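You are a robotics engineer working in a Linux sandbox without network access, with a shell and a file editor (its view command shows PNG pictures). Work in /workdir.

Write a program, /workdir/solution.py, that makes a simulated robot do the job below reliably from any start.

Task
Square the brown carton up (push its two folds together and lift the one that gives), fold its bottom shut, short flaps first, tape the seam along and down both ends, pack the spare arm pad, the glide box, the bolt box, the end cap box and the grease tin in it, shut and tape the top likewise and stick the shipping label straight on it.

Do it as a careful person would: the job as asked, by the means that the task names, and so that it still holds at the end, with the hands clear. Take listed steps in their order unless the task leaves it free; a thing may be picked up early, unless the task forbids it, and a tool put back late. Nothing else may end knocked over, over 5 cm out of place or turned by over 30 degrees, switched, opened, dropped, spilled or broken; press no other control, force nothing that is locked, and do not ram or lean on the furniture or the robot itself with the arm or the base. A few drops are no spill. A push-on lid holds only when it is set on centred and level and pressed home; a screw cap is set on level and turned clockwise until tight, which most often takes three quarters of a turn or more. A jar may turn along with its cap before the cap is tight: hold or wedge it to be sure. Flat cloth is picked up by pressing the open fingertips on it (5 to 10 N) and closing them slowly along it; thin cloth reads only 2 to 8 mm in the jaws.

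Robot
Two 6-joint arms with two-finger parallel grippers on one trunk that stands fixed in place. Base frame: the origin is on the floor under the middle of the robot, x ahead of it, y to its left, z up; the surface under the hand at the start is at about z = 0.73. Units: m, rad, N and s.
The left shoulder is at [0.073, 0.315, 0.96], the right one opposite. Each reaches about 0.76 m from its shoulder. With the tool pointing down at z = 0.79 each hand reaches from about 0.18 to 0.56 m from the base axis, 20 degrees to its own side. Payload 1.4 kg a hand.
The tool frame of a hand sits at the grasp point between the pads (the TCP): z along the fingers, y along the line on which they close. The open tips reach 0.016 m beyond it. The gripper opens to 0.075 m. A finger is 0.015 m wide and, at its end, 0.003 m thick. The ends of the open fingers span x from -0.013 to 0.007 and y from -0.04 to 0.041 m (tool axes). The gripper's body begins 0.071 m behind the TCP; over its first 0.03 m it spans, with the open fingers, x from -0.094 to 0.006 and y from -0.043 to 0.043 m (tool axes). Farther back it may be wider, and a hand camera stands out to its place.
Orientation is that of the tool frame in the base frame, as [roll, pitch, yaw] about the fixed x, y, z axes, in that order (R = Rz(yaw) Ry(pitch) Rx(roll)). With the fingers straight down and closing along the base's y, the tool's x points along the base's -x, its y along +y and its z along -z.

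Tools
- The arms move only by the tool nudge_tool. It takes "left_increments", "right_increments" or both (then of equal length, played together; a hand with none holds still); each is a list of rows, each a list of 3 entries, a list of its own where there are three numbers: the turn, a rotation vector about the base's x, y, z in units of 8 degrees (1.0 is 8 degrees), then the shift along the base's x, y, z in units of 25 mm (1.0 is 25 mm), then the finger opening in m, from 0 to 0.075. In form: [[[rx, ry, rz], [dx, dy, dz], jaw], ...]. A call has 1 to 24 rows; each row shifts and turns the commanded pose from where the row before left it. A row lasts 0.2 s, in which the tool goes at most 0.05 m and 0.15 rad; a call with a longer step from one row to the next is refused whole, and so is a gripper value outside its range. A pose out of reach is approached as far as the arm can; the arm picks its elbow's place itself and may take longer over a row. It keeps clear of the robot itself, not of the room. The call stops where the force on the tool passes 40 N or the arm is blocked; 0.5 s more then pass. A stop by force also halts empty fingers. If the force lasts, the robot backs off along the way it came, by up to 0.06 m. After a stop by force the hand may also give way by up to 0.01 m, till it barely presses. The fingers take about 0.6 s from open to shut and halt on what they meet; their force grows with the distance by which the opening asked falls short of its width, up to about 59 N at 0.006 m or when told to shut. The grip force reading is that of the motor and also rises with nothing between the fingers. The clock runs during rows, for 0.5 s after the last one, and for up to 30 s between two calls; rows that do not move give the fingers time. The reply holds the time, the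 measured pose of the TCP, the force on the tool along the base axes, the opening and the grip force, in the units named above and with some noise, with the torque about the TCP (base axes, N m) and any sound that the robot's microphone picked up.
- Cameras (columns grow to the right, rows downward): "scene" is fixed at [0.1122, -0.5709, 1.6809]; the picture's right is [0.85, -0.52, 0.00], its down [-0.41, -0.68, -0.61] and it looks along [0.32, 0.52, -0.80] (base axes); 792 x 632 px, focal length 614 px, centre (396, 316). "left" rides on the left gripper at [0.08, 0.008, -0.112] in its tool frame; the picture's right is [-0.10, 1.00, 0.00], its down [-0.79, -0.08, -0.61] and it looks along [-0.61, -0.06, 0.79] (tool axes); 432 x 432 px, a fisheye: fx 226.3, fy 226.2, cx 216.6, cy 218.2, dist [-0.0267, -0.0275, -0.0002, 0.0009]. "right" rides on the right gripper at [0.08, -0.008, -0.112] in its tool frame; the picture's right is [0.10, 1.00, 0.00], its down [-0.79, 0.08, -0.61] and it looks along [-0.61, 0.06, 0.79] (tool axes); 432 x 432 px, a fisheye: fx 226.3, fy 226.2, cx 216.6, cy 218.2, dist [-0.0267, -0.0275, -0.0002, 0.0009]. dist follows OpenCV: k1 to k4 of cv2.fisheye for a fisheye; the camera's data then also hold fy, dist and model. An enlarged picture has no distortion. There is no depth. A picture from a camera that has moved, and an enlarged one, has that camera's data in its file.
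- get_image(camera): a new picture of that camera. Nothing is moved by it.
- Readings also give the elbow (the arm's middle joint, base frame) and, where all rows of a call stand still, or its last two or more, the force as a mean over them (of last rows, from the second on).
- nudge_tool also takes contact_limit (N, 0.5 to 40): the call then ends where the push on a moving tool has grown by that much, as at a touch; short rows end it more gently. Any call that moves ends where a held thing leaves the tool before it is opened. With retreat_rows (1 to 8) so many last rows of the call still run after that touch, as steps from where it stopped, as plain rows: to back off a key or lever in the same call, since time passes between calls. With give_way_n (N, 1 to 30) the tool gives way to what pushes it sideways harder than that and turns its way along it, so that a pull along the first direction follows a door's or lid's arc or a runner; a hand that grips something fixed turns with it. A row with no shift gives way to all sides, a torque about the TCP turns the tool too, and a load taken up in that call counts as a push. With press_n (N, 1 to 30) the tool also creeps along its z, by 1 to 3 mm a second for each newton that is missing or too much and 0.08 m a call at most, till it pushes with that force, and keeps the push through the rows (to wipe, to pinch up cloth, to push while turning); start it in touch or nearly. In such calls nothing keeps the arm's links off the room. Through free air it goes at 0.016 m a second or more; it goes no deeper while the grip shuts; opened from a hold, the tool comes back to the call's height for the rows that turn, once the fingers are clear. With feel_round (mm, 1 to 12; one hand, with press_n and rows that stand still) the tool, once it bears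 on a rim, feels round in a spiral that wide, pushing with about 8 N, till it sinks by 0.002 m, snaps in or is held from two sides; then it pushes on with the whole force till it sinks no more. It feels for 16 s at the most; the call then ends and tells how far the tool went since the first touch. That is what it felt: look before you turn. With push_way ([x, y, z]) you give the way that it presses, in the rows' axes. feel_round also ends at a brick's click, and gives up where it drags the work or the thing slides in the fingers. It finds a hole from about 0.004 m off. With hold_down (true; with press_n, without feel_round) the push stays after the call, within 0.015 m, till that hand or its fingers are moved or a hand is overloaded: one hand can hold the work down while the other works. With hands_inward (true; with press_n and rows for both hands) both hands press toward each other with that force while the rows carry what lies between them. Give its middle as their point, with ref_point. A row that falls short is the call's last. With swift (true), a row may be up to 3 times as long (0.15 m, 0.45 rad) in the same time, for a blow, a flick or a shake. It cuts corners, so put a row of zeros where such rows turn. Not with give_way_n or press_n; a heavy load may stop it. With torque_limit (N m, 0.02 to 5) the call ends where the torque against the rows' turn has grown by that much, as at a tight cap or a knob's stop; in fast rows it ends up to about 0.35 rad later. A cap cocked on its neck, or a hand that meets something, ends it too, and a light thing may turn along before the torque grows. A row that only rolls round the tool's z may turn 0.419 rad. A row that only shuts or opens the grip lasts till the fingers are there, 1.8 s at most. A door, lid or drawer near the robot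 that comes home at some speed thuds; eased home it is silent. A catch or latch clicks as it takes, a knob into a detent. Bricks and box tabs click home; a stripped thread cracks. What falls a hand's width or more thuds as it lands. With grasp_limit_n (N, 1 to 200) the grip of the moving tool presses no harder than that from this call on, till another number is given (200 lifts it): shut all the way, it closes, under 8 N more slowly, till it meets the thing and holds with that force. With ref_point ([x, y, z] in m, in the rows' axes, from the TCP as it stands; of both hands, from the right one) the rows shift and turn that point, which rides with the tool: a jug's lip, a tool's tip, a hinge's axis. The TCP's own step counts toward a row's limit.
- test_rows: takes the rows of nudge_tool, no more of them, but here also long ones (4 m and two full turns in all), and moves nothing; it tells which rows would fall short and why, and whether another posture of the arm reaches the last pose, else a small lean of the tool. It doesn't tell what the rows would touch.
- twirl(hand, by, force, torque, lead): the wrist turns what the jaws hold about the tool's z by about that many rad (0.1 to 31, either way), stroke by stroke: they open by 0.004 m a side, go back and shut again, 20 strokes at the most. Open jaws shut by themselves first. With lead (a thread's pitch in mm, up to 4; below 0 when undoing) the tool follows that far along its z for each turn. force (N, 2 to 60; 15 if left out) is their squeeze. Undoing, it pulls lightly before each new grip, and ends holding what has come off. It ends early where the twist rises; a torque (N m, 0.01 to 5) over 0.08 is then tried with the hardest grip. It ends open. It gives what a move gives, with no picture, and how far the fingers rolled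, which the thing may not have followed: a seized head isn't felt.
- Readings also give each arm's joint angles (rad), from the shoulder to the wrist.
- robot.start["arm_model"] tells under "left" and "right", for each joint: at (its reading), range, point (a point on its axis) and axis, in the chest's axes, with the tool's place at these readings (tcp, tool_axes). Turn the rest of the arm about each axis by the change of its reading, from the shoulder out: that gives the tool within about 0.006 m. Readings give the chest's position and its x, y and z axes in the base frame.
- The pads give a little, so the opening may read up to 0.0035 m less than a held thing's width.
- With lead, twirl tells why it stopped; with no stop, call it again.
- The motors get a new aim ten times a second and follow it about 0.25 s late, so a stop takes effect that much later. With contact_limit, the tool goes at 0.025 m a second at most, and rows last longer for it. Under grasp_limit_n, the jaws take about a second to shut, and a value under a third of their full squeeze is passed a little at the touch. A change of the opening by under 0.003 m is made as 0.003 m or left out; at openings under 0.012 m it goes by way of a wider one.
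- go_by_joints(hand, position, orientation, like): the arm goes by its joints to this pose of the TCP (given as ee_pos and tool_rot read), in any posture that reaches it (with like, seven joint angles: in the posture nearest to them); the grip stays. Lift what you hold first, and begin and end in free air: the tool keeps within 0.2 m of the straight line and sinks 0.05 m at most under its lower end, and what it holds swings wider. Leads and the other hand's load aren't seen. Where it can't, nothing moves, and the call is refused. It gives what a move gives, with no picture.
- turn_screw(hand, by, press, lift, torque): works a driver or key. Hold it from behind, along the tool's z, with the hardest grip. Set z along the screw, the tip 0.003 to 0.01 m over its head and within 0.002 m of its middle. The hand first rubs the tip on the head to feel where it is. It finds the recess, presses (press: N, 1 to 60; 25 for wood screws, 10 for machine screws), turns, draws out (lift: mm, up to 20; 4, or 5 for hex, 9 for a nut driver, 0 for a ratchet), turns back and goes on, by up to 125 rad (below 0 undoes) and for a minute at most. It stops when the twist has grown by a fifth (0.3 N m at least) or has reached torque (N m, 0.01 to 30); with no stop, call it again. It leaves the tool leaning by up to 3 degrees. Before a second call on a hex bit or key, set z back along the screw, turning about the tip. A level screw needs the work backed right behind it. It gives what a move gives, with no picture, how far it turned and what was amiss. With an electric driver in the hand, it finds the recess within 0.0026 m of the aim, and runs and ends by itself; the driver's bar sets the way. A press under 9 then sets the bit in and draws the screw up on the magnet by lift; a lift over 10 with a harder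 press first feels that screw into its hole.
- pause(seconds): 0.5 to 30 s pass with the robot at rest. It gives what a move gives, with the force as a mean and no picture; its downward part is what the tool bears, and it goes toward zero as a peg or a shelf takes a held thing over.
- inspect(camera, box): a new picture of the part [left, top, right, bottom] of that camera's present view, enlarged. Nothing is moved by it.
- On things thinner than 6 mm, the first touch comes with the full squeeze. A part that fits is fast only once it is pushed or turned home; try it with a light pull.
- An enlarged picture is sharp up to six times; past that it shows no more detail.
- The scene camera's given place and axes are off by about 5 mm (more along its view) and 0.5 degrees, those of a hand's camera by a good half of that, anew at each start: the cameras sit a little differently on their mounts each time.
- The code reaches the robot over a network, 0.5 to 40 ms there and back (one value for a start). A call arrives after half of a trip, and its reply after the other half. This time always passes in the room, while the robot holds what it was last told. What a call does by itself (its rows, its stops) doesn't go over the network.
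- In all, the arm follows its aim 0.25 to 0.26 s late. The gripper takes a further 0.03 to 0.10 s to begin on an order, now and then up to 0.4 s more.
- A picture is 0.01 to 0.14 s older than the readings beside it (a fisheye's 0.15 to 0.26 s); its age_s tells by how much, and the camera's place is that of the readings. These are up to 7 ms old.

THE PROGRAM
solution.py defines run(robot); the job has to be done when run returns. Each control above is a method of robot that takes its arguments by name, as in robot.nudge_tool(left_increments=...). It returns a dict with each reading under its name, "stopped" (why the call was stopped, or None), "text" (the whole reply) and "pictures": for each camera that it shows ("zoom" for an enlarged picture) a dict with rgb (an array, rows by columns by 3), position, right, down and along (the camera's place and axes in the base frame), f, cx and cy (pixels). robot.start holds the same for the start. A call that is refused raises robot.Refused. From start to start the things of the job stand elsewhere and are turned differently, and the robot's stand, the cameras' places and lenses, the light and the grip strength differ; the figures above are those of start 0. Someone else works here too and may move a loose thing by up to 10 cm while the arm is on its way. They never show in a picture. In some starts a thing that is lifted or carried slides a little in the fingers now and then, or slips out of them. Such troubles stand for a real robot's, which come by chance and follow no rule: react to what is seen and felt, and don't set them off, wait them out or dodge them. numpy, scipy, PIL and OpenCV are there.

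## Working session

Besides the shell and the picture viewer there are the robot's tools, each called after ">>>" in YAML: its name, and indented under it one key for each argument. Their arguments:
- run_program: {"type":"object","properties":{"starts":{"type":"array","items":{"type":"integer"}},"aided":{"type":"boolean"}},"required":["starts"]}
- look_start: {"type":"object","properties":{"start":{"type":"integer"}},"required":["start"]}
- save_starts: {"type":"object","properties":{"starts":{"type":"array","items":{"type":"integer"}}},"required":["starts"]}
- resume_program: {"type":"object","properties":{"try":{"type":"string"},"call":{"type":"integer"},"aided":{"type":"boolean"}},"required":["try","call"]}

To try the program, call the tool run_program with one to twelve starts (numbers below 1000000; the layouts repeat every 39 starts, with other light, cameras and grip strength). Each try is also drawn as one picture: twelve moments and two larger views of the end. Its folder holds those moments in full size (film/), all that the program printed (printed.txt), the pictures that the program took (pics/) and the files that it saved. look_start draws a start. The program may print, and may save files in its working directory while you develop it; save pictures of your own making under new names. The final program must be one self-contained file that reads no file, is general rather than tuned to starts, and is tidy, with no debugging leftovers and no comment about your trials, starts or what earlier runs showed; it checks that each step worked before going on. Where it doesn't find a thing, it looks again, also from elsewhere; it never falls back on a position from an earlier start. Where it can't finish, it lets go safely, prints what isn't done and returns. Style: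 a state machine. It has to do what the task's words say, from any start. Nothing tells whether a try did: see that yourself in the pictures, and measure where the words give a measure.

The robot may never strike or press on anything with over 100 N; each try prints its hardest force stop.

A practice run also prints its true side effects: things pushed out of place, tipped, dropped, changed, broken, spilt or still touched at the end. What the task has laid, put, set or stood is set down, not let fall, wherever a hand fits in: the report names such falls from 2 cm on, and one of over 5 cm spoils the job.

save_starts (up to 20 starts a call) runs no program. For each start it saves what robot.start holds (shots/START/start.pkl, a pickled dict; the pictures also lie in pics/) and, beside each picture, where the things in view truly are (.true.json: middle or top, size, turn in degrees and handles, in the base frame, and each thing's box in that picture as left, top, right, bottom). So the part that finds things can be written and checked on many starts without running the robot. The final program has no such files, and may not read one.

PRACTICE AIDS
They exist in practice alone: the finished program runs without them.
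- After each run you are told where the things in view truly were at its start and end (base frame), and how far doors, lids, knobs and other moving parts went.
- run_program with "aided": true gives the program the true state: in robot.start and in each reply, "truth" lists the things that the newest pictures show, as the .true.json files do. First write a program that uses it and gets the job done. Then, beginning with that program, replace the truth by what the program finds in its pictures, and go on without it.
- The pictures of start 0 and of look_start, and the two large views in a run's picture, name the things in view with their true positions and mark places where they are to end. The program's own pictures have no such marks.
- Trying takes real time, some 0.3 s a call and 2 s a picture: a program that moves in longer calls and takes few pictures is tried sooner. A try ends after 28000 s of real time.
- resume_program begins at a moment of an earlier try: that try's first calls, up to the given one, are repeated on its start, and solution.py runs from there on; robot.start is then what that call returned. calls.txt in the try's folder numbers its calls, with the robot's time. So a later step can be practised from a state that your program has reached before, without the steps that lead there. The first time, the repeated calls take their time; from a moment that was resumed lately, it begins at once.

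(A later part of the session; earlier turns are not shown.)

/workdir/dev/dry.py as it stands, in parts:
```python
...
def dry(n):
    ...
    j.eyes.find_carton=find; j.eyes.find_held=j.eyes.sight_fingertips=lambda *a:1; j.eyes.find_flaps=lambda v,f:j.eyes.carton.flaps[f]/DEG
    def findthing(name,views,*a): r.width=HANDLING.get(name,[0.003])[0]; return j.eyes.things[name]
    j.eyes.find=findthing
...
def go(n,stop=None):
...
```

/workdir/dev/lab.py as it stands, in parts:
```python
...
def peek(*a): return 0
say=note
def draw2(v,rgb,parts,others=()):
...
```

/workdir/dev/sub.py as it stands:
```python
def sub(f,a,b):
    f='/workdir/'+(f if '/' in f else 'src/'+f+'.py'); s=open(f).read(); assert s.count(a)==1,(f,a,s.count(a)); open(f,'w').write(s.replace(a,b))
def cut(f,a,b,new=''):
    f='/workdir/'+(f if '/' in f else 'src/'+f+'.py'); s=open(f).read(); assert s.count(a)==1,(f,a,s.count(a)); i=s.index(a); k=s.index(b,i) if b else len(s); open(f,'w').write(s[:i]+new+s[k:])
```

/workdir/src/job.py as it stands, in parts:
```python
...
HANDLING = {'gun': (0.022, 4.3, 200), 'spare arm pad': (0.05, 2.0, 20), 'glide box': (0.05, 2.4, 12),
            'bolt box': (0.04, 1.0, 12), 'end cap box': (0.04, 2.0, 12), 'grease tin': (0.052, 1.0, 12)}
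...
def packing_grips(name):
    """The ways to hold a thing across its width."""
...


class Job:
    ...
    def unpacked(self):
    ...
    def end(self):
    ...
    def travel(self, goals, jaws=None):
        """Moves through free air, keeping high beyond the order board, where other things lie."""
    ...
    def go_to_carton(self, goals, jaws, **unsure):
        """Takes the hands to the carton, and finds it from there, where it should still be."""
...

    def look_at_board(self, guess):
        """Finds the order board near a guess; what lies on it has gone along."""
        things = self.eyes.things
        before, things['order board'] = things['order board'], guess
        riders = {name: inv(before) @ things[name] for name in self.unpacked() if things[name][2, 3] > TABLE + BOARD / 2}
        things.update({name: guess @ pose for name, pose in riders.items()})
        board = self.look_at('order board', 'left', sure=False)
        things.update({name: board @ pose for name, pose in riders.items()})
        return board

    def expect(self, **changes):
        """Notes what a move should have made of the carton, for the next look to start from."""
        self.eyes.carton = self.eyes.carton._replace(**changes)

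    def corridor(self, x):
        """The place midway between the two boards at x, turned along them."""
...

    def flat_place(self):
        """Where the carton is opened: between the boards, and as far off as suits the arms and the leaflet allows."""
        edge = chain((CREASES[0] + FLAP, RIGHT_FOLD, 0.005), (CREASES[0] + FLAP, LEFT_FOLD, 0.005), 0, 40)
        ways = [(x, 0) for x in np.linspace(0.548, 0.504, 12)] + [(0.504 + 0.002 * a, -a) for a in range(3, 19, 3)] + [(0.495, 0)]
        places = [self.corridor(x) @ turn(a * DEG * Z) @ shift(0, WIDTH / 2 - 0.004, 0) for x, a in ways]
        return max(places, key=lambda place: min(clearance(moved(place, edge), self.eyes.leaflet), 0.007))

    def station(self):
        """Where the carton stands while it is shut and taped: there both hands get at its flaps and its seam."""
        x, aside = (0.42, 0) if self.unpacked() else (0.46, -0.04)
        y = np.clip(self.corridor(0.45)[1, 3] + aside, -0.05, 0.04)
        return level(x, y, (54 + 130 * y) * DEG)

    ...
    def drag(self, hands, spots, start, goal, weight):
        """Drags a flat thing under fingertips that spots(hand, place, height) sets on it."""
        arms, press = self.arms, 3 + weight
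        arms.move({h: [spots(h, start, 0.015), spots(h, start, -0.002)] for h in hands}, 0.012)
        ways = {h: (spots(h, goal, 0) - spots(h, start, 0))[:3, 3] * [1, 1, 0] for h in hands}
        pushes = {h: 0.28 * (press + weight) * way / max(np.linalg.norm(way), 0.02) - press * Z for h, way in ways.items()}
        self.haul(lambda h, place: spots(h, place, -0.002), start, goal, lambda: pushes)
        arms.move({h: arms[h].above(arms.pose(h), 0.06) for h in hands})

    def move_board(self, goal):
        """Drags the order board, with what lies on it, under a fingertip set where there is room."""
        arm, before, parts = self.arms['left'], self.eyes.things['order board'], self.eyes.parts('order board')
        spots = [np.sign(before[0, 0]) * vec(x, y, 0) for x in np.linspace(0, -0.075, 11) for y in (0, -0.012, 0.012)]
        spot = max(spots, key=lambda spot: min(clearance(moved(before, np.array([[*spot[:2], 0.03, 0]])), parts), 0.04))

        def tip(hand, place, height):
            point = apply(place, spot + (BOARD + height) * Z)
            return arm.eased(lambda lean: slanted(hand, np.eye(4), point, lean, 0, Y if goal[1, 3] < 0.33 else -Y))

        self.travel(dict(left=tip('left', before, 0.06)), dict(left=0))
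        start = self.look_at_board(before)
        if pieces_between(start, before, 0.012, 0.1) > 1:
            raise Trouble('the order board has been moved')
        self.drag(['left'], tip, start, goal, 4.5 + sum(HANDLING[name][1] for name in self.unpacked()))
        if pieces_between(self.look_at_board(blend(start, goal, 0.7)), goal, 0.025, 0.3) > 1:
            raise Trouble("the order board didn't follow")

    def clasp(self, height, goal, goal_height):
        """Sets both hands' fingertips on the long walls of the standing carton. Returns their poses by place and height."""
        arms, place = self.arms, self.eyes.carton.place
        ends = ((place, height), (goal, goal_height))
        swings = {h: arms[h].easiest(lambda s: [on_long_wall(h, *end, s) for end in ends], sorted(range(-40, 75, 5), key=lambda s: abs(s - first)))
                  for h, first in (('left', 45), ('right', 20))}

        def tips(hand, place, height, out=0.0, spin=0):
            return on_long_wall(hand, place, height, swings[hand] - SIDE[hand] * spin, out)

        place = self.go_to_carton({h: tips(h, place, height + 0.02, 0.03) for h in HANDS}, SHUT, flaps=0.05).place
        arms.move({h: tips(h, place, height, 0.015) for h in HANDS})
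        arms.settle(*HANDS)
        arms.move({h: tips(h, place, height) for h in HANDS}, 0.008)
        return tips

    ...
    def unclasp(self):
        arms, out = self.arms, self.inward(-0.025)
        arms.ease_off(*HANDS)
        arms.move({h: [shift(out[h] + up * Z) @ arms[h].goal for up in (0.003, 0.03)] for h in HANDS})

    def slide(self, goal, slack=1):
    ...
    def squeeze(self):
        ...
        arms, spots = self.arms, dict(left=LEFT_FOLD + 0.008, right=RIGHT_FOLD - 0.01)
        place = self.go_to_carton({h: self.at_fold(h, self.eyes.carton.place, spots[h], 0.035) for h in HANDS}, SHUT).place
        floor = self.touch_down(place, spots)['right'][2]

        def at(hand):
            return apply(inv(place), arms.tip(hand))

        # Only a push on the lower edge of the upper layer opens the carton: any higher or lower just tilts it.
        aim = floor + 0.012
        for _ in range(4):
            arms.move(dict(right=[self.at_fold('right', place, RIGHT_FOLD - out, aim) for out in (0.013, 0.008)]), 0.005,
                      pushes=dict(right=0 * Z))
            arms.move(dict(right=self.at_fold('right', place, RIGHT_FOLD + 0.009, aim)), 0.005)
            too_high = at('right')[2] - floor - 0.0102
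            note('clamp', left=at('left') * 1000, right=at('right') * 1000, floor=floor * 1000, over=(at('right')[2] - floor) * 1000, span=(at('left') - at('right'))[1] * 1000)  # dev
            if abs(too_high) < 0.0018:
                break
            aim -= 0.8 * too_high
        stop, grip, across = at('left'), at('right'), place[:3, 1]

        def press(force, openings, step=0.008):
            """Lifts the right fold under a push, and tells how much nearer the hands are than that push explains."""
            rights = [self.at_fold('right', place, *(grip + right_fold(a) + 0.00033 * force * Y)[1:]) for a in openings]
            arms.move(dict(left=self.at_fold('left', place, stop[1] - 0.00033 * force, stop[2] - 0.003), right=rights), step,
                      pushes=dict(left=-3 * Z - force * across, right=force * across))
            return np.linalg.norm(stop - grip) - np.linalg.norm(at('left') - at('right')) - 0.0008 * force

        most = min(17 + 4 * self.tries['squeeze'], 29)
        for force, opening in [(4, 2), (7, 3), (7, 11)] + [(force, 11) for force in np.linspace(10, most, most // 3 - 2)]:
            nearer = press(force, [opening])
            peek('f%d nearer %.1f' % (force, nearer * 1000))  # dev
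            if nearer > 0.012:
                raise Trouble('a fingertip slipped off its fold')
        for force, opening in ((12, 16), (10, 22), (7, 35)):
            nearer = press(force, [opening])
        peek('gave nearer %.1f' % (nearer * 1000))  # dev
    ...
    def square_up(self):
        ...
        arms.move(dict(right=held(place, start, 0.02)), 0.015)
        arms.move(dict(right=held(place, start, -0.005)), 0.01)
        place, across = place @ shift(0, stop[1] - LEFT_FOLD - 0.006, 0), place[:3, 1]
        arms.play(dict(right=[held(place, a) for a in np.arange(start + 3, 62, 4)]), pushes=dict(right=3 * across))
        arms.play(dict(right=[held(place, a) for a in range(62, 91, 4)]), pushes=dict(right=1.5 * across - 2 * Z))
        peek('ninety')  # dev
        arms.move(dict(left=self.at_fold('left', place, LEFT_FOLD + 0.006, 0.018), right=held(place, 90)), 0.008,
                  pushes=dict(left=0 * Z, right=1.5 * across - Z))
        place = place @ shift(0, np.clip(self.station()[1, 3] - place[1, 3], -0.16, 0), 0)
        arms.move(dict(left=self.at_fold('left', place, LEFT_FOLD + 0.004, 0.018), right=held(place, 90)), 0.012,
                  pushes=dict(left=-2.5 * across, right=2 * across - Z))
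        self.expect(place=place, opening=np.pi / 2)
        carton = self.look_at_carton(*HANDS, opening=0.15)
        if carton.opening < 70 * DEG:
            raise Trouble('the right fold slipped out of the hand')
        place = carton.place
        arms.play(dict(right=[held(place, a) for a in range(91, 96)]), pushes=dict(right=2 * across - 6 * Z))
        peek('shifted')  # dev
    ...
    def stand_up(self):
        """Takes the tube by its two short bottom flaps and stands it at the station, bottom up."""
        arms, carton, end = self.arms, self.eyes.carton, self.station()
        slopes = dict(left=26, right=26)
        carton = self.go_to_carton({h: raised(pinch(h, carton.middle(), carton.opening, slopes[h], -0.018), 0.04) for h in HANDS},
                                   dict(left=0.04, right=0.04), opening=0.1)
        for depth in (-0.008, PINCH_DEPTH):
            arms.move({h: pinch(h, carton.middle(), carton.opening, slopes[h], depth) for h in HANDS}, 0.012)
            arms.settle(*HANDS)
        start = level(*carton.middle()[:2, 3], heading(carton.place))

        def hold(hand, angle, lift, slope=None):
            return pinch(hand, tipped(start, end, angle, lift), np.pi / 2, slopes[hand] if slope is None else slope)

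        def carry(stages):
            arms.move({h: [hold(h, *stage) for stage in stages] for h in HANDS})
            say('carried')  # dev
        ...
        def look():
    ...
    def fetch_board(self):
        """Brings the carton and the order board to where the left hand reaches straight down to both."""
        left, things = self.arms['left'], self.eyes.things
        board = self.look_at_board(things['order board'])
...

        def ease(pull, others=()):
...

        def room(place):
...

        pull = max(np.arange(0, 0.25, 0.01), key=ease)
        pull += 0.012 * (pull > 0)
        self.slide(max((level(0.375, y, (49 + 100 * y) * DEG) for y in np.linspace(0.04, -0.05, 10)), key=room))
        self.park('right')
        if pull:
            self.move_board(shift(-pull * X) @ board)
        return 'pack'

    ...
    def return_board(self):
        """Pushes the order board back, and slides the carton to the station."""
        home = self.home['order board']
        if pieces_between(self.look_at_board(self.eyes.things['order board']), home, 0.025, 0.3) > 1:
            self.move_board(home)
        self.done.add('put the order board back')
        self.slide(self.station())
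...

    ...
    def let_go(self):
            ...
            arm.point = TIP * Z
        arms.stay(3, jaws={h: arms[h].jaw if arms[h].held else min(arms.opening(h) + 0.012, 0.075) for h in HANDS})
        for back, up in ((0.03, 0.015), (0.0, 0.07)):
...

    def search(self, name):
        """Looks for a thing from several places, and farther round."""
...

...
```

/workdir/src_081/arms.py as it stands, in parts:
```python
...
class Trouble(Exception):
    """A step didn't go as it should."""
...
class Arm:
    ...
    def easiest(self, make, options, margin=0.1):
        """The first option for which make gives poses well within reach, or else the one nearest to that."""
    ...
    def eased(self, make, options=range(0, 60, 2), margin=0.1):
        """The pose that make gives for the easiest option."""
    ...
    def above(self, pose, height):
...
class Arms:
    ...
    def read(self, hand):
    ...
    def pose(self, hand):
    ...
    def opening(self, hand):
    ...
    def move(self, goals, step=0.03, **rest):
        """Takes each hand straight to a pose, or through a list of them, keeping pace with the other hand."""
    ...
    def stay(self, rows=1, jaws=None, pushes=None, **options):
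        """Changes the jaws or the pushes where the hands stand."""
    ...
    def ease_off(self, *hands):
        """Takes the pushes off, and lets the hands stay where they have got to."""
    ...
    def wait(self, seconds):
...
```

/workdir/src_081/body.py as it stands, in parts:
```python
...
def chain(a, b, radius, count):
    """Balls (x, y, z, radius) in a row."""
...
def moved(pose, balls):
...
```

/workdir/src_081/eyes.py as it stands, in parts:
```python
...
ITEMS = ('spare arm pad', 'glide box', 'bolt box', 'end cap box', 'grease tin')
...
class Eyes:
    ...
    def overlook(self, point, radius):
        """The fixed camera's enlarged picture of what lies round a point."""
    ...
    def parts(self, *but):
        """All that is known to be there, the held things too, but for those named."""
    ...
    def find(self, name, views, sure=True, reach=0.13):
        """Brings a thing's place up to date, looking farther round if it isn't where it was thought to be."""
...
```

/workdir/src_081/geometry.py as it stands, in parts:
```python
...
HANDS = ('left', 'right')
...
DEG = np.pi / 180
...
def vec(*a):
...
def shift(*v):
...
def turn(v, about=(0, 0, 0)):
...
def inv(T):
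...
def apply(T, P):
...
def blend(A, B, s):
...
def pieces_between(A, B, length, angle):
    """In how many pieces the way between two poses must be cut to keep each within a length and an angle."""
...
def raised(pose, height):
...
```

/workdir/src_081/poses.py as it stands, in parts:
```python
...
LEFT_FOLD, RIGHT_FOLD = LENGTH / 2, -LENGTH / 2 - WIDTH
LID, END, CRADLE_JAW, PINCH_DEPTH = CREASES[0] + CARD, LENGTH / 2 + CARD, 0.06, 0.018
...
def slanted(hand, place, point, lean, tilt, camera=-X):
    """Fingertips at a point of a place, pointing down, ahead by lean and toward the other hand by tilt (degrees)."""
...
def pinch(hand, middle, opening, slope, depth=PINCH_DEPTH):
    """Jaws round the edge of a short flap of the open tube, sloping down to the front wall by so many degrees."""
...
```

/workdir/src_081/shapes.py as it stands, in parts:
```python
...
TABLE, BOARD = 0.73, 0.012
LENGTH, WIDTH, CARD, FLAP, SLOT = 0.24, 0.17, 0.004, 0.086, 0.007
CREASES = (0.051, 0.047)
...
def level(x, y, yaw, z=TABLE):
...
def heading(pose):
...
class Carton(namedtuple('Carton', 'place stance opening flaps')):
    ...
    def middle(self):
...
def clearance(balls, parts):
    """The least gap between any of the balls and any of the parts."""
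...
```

```bash
cd /workdir && python3 - <<'E'
exec(open('/workdir/dev/sub.py').read())
# squeeze
sub('job',"        for _ in range(4):\n            arms.move(dict(right=[self.at_fold","        for _ in range(5):\n            arms.move(dict(right=[self.at_fold")
sub('job',"floor - 0.0102","floor - 0.0106")
sub('job',"abs(too_high) < 0.0018","abs(too_high) < 0.0013")
sub('job',"most = min(17 + 4 * self.tries['squeeze'], 29)","most = 20 + 3 * self.tries['squeeze']")
sub('job',"aim = floor + 0.012","aim = floor + 0.015")
# leaflet
cut('job','''    def flat_place(self):''','''    def station(self):''','''    def before_leaflet(self, places, right):
        """The first of the places at which the lying carton, with its right end so far out, is clear of the leaflet."""
        edge = chain((CREASES[0] + FLAP, right, 0.005), (CREASES[0] + FLAP, LEFT_FOLD, 0.005), 0, 40)
        return max(places, key=lambda place: min(clearance(moved(place, edge), self.eyes.leaflet), 0.007))

    def flat_place(self):
        """Where the carton is opened: between the boards, and as far off as suits the arms and the leaflet allows."""
        ways = [(x, 0) for x in np.linspace(0.548, 0.504, 12)] + [(0.504 + 0.002 * a, -a) for a in range(3, 19, 3)] + [(0.495, 0)]
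        return self.before_leaflet([self.corridor(x) @ turn(a * DEG * Z) @ shift(0, WIDTH / 2 - 0.004, 0) for x, a in ways], RIGHT_FOLD)

    def tube_place(self, place):
        """Where the opened carton is stood up from: before the station, and with room for the hands at its near end."""
        place = place @ shift(0, np.clip(self.station()[1, 3] - place[1, 3], -0.16, 0), 0)
        return self.before_leaflet([shift(x * X) @ place @ turn(a * DEG * Z) for x in np.linspace(max(0.53 - place[0, 3], 0), 0, 10)
                                    for a in (0, 3, 6)], -LEFT_FOLD)

''')
sub('job',"        place = place @ shift(0, np.clip(self.station()[1, 3] - place[1, 3], -0.16, 0), 0)\n        arms.move(","        place = self.tube_place(place)\n        arms.move(")
sub('job','''        carton = self.go_to_carton({h: raised(pinch(h, carton.middle(), carton.opening, slopes[h], -0.018), 0.04) for h in HANDS},
                                   dict(left=0.04, right=0.04), opening=0.1)
        for depth in (-0.008, PINCH_DEPTH):
''','''        backs = {h: arms[h].easiest(lambda back: ready(h, back), (0.018, 0.014, 0.01, 0.006), 0.07) for h in HANDS}
        carton = self.go_to_carton({h: ready(h, backs[h]) for h in HANDS}, dict(left=0.04, right=0.04), opening=0.1)
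        for depth in (0.01 - min(backs.values()), PINCH_DEPTH):
''')
sub('job','''        slopes = dict(left=26, right=26)
''','''        slopes = dict(left=26, right=26)

        def ready(hand, back):
            return raised(pinch(hand, carton.middle(), carton.opening, slopes[hand], -back), 0.04)

''')
# board
cut('job','''    def look_at_board(self, guess):''','''    def expect(self''','''    def look_at_board(self, guess):
        """Finds the order board near a guess, and what lies on it, which should have gone along."""
        eyes, things = self.eyes, self.eyes.things
        views = eyes.overlook(guess[:3, 3], 0.25) + eyes.look('left')
        riders = {name: inv(things['order board']) @ things[name] for name in self.unpacked() if things[name][2, 3] > TABLE + BOARD / 2}
        things.update({name: guess @ pose for name, pose in riders.items()}, **{'order board': guess})
        board = eyes.find('order board', views, sure=False)
        things['order board'] = board = level(*board[:2, 3], heading(board))
        things.update({name: board @ pose for name, pose in riders.items()})
        for name in riders:
            with suppress(Trouble):
                eyes.find(name, views)
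        return board

''')
cut('job','''    def move_board(self, goal):''','''    def clasp(self''','''    def move_board(self, goal):
        """Drags the order board, with what lies on it, under a fingertip set where there is room; unless it is there."""
        arm, board = self.arms['left'], self.eyes.things['order board']
        spots = [np.sign(board[0, 0]) * vec(x, y, 0) for x in np.linspace(0, -0.075, 11) for y in (0, -0.012, 0.012, -0.03, 0.03)]

        def room(spot):
            return min(clearance(moved(board, np.array([[*spot[:2], 0.03, 0]])), self.eyes.parts('order board')), 0.04) - 0.2 * abs(spot[1])

        def tip(hand, place, height):
            point = apply(place, spot + (BOARD + height) * Z)
            return arm.eased(lambda lean: slanted(hand, np.eye(4), point, lean, 0, Y if goal[1, 3] < 0.33 else -Y))

        for _ in range(4):
            if pieces_between(board, goal, 0.025, 0.3) == 1:
                return
            before, spot = board, max(spots, key=room)
            self.travel(dict(left=tip('left', board, 0.06)), dict(left=0))
            board = self.look_at_board(board)
            if pieces_between(board, before, 0.012, 0.1) == 1 and room(spot) > max(map(room, spots)) - 0.012:
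                self.drag(['left'], tip, board, goal, 4.5 + sum(HANDLING[name][1] for name in self.unpacked()))
                board = self.look_at_board(blend(board, goal, 0.8))
        if pieces_between(board, goal, 0.025, 0.3) > 1:
            raise Trouble("the order board doesn't follow")

''')
sub('job','''        if pull:
            self.move_board(shift(-pull * X) @ board)
''','''        self.move_board(shift(-pull * X) @ board)
''')
sub('job','''        home = self.home['order board']
        if pieces_between(self.look_at_board(self.eyes.things['order board']), home, 0.025, 0.3) > 1:
            self.move_board(home)
''','''        self.look_at_board(self.eyes.things['order board'])
        self.move_board(self.home['order board'])
''')
sub('job','''        ways = {h: (spots(h, goal, 0) - spots(h, start, 0))''','''        if max((arms.pose(h) - arms[h].goal)[2, 3] for h in hands) > 0.014:
            raise Trouble('something lies under a fingertip')
        ways = {h: (spots(h, goal, 0) - spots(h, start, 0))''')
# let go
sub('job','''        arms.ease_off(*HANDS)
        arms.wait(1)
''','''        with suppress(Trouble):
            arms.ease_off(*HANDS)
        arms.wait(1)
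''')
cut('job','''        arms.stay(3, jaws={h: arms[h].jaw if arms[h].held''','''    def search(self''','''        with suppress(Trouble):
            arms.stay(3, jaws={h: arms[h].jaw if arms[h].held else min(arms.opening(h) + 0.012, 0.075) for h in HANDS})
        for hand, arm in arms.arm.items():
            if arms.tip(hand)[2] < 0.97:
                back = arm.eased(lambda way: arm.above(arm.goal @ shift(0, 0, -way), 0.015), (0.03, 0.02, 0.01, 0), 0.06)
                with suppress(Trouble):
                    arms.move({hand: [back, arm.above(back, 0.07)]}, 0.02)

''')
E
head -12 src/geometry.py; sed -n 1,30p src/job.py | head -5; cat dev/layouts.py | head -30
```

```text
import re
from collections import Counter, namedtuple

import numpy as np
import cv2
from scipy.optimize import least_squares
from scipy.spatial.transform import Rotation

HANDS = ('left', 'right')
SIDE = {'left': 1, 'right': -1}
X, Y, Z = np.eye(3)
DEG = np.pi / 180


# ---------------------------------------------------------------- the job

LEANS = range(4, 60, 2)
exec(open('/workdir/dev/lab.py').read())
def layout(n):
    th=[]
    for f in glob.glob('/workdir/shots/%d/pics/*.true.json'%n):
        t=json.load(open(f)); th+=t['things'] if isinstance(t,dict) else t
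    K=truth_carton(th); P=true_poses(th)
    F=K[0]@wall_frames(K[1])[0]
    return Carton(level(*F[:2,3],heading(F)),LYING,2*DEG,np.zeros(4)),P,th
if __name__=='__main__':
  for n in range(20):
    C,P,th=layout(n); U=C.place
    L,R=apply(U,[0,.12,.016]),apply(U,[0,-.29,.016])
    parts=lambda *ns:[p for k in ns if k in P for p in placed(P[k],SHAPES[k])]
    g=lambda p,*ns:1000*clearance(np.array([[*p[:2],.74,0]]),parts(*ns))
    print(n,'c',U[:2,3],'h %3.0f'%(heading(U)/DEG),'L',L[:2],'gap %3.0f'%g(L,'order board'),'R',R[:2],'gap %3.0f gun %3.0f'%(g(R,'packing board'),g(R,'gun')),'ob',P['order board'][:2,3],'%3.0f'%(heading(P['order board'])/DEG),'pb',P['packing board'][:2,3],'%3.0f'%(heading(P['packing board'])/DEG),'gun',P['gun'][:2,3],'%3.0f'%(heading(P['gun'])/DEG),'lab',P['label'][:2,3] if 'label' in P else '')
```

```bash
cd /workdir && sed -i 's/^from collections import Counter, namedtuple/from collections import Counter, namedtuple\nfrom contextlib import suppress/' src/geometry.py && sed -i 's|1/0.7|1/0.8|; s|def findthing(name,views,\*a)|def findthing(name,views,*a,**k)|; s|^say=note|say=true_roller=note|' dev/dry.py dev/lab.py && time dev/dd 0 2 7 13 18 12 9 19 2>&1 | cut -c1-200
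```

```text
0 stand_up reach l 0.024@471 +3; trunk r 0.026@463
0 tape trunk r 0.028@591
2 squeeze around l -0.005@401 end cap; around r -0.001@354 packing
2 square_up around l -0.004@354 end cap
2 stand_up reach l -0.035@471 +3; trunk r 0.023@461
2 tape trunk r 0.029@591
7 survey trunk l 0.029@301; around r 0.003@301 gun; trunk r 0.029@301
7 stand_up reach l -0.035@471 +3; trunk l 0.018@461; trunk r 0.018@463
7 tape trunk r 0.023@154
7 lay_gun trunk r 0.029@175
7 pack carton l 0.002@149
7 tape trunk r 0.023@154
7 lay_gun trunk r 0.029@173
7 return_gun trunk r 0.022@189
7 label trunk r 0.029@768
13 stand_up reach l -0.035@471 +3
13 tape trunk r 0.029@591
18 stand_up reach l -0.035@471 +3; trunk r 0.024@463
18 pack carton l 0.001@149
18 tape trunk r 0.029@591
12 survey trunk l 0.029@301; around r 0.003@301 gun; trunk r 0.029@301
12 squeeze around l -0.001@383 spare a; around r -0.002@370 packing
12 square_up around l -0.001@354 spare a
12 stand_up reach l -0.035@471 +3; trunk r 0.025@463
12 pack carton l 0.002@149
12 tape trunk r 0.029@591
9 squeeze around l -0.002@383 end cap; around r 0.002@354 packing
9 square_up around l -0.000@354 end cap
9 tape mast r 0.001@591
9 tape trunk r 0.022@591
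19 turn_gun around r 0.000@180 label
19 squeeze around r -0.005@354 gun
19 stand_up trunk r 0.023@461
19 tape around r 0.004@154 label; mast r 0.001@591
19 pack reach l -0.158@154 far
19 tape around r 0.004@154 label; trunk r 0.020@591
19 return_gun around r 0.000@154 label
real	1m8.698s
user	2m13.960s
sys	0m0.566s
```

```bash
cd /workdir && cat > /tmp/t.py <<'E'
__name__='x'
exec(open('/workdir/dev/dry.py').read())
np.set_printoptions(precision=3,suppress=True)
j=go(19,'fetch_board'); print({k:(v[:2,3],round(heading(v)/DEG)) for k,v in j.eyes.things.items()})
j.state='fetch_board'; j.fetch_board(); print({k:v[:2,3] for k,v in j.eyes.things.items()})
for n in ITEMS: print(n,[round(j.arms['left'].ease(j.eyes.things[n]@g),2) for g in packing_grips(n)])
E
python3 /tmp/t.py | tail -8
```

```text
19 tape around r 0.004@154 label; mast r 0.001@591
{'spare arm pad': (array([0.581, 0.434]), -98), 'glide box': (array([0.379, 0.504]), -98), 'bolt box': (array([0.473, 0.495]), -98), 'end cap box': (array([0.365, 0.41 ]), -8), 'grease tin': (array([0.47 , 0.399]), -98), 'label': (array([ 0.483, -0.366]), -17), 'order board': (array([0.487, 0.447]), -8), 'packing board': (array([ 0.49 , -0.295]), -17), 'gun': (array([ 0.377, -0.303]), 73), 'feeder': (array([ 0.513, -0.375]), -17)}
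{'spare arm pad': array([0.581, 0.434]), 'glide box': array([0.379, 0.504]), 'bolt box': array([0.473, 0.495]), 'end cap box': array([0.365, 0.41 ]), 'grease tin': array([0.47 , 0.399]), 'label': array([ 0.483, -0.366]), 'order board': array([0.487, 0.447]), 'packing board': array([ 0.49 , -0.295]), 'gun': array([ 0.377, -0.303]), 'feeder': array([ 0.513, -0.375])}
spare arm pad [np.float64(-0.19), np.float64(-0.05)]
glide box [np.float64(-0.15), np.float64(0.76)]
bolt box [np.float64(0.0), np.float64(0.53)]
end cap box [np.float64(0.41), np.float64(-0.55)]
grease tin [np.float64(0.22), np.float64(0.7), np.float64(0.62), np.float64(0.62), np.float64(0.7), np.float64(0.18), np.float64(-0.66), np.float64(-0.63)]
```

```bash
cd /workdir && python3 - <<'E'
exec(open('/workdir/dev/sub.py').read())
sub('job',"pull += 0.012 * (pull > 0)","pull += 0.025 * (pull > 0)")
E
dev/dd 2>&1 | grep -vE "trunk [lr] 0.02[0-9]@[0-9]+$|stand_up reach l -0.035@471 \+3(; trunk r 0.02.@46.)?$" | cut -c1-160; python3 dev/build.py
```

```text
1 stand_up reach l 0.009@471 +3
2 squeeze around l -0.005@401 end cap; around r -0.001@354 packing
2 square_up around l -0.004@354 end cap
2 pack carton l 0.004@154
3 stand_up reach l 0.012@471 +3
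5 stand_up reach l -0.025@471 +3
6 squeeze around l 0.002@383 order b; around r 0.000@354 packing
6 tape mast r 0.001@591
7 stand_up reach l -0.035@471 +3; trunk l 0.018@461; trunk r 0.018@463
7 pack carton l 0.002@149
8 squeeze around r 0.004@370 packing
8 pack carton l 0.003@154
9 squeeze around l -0.002@383 end cap; around r 0.002@354 packing
9 square_up around l -0.000@354 end cap
9 tape mast r 0.001@591
10 squeeze around l 0.003@383 spare a
11 squeeze around l 0.003@401 spare a
11 pack carton l -0.000@149
12 squeeze around l -0.001@383 spare a; around r -0.002@370 packing
12 square_up around l -0.001@354 spare a
12 pack carton l 0.002@149
14 stand_up reach l -0.011@471 +3
14 turn_carton reach r 0.005@275 +3
15 tape mast r 0.001@591
16 pack carton l -0.001@149
17 stand_up reach l 0.029@471 +3
17 tape mast r 0.003@591
18 pack carton l 0.001@149
19 turn_gun around r 0.000@180 label
19 squeeze around r -0.005@354 gun
19 tape around r 0.004@154 label; mast r 0.001@591
19 return_gun around r 0.000@154 label
```

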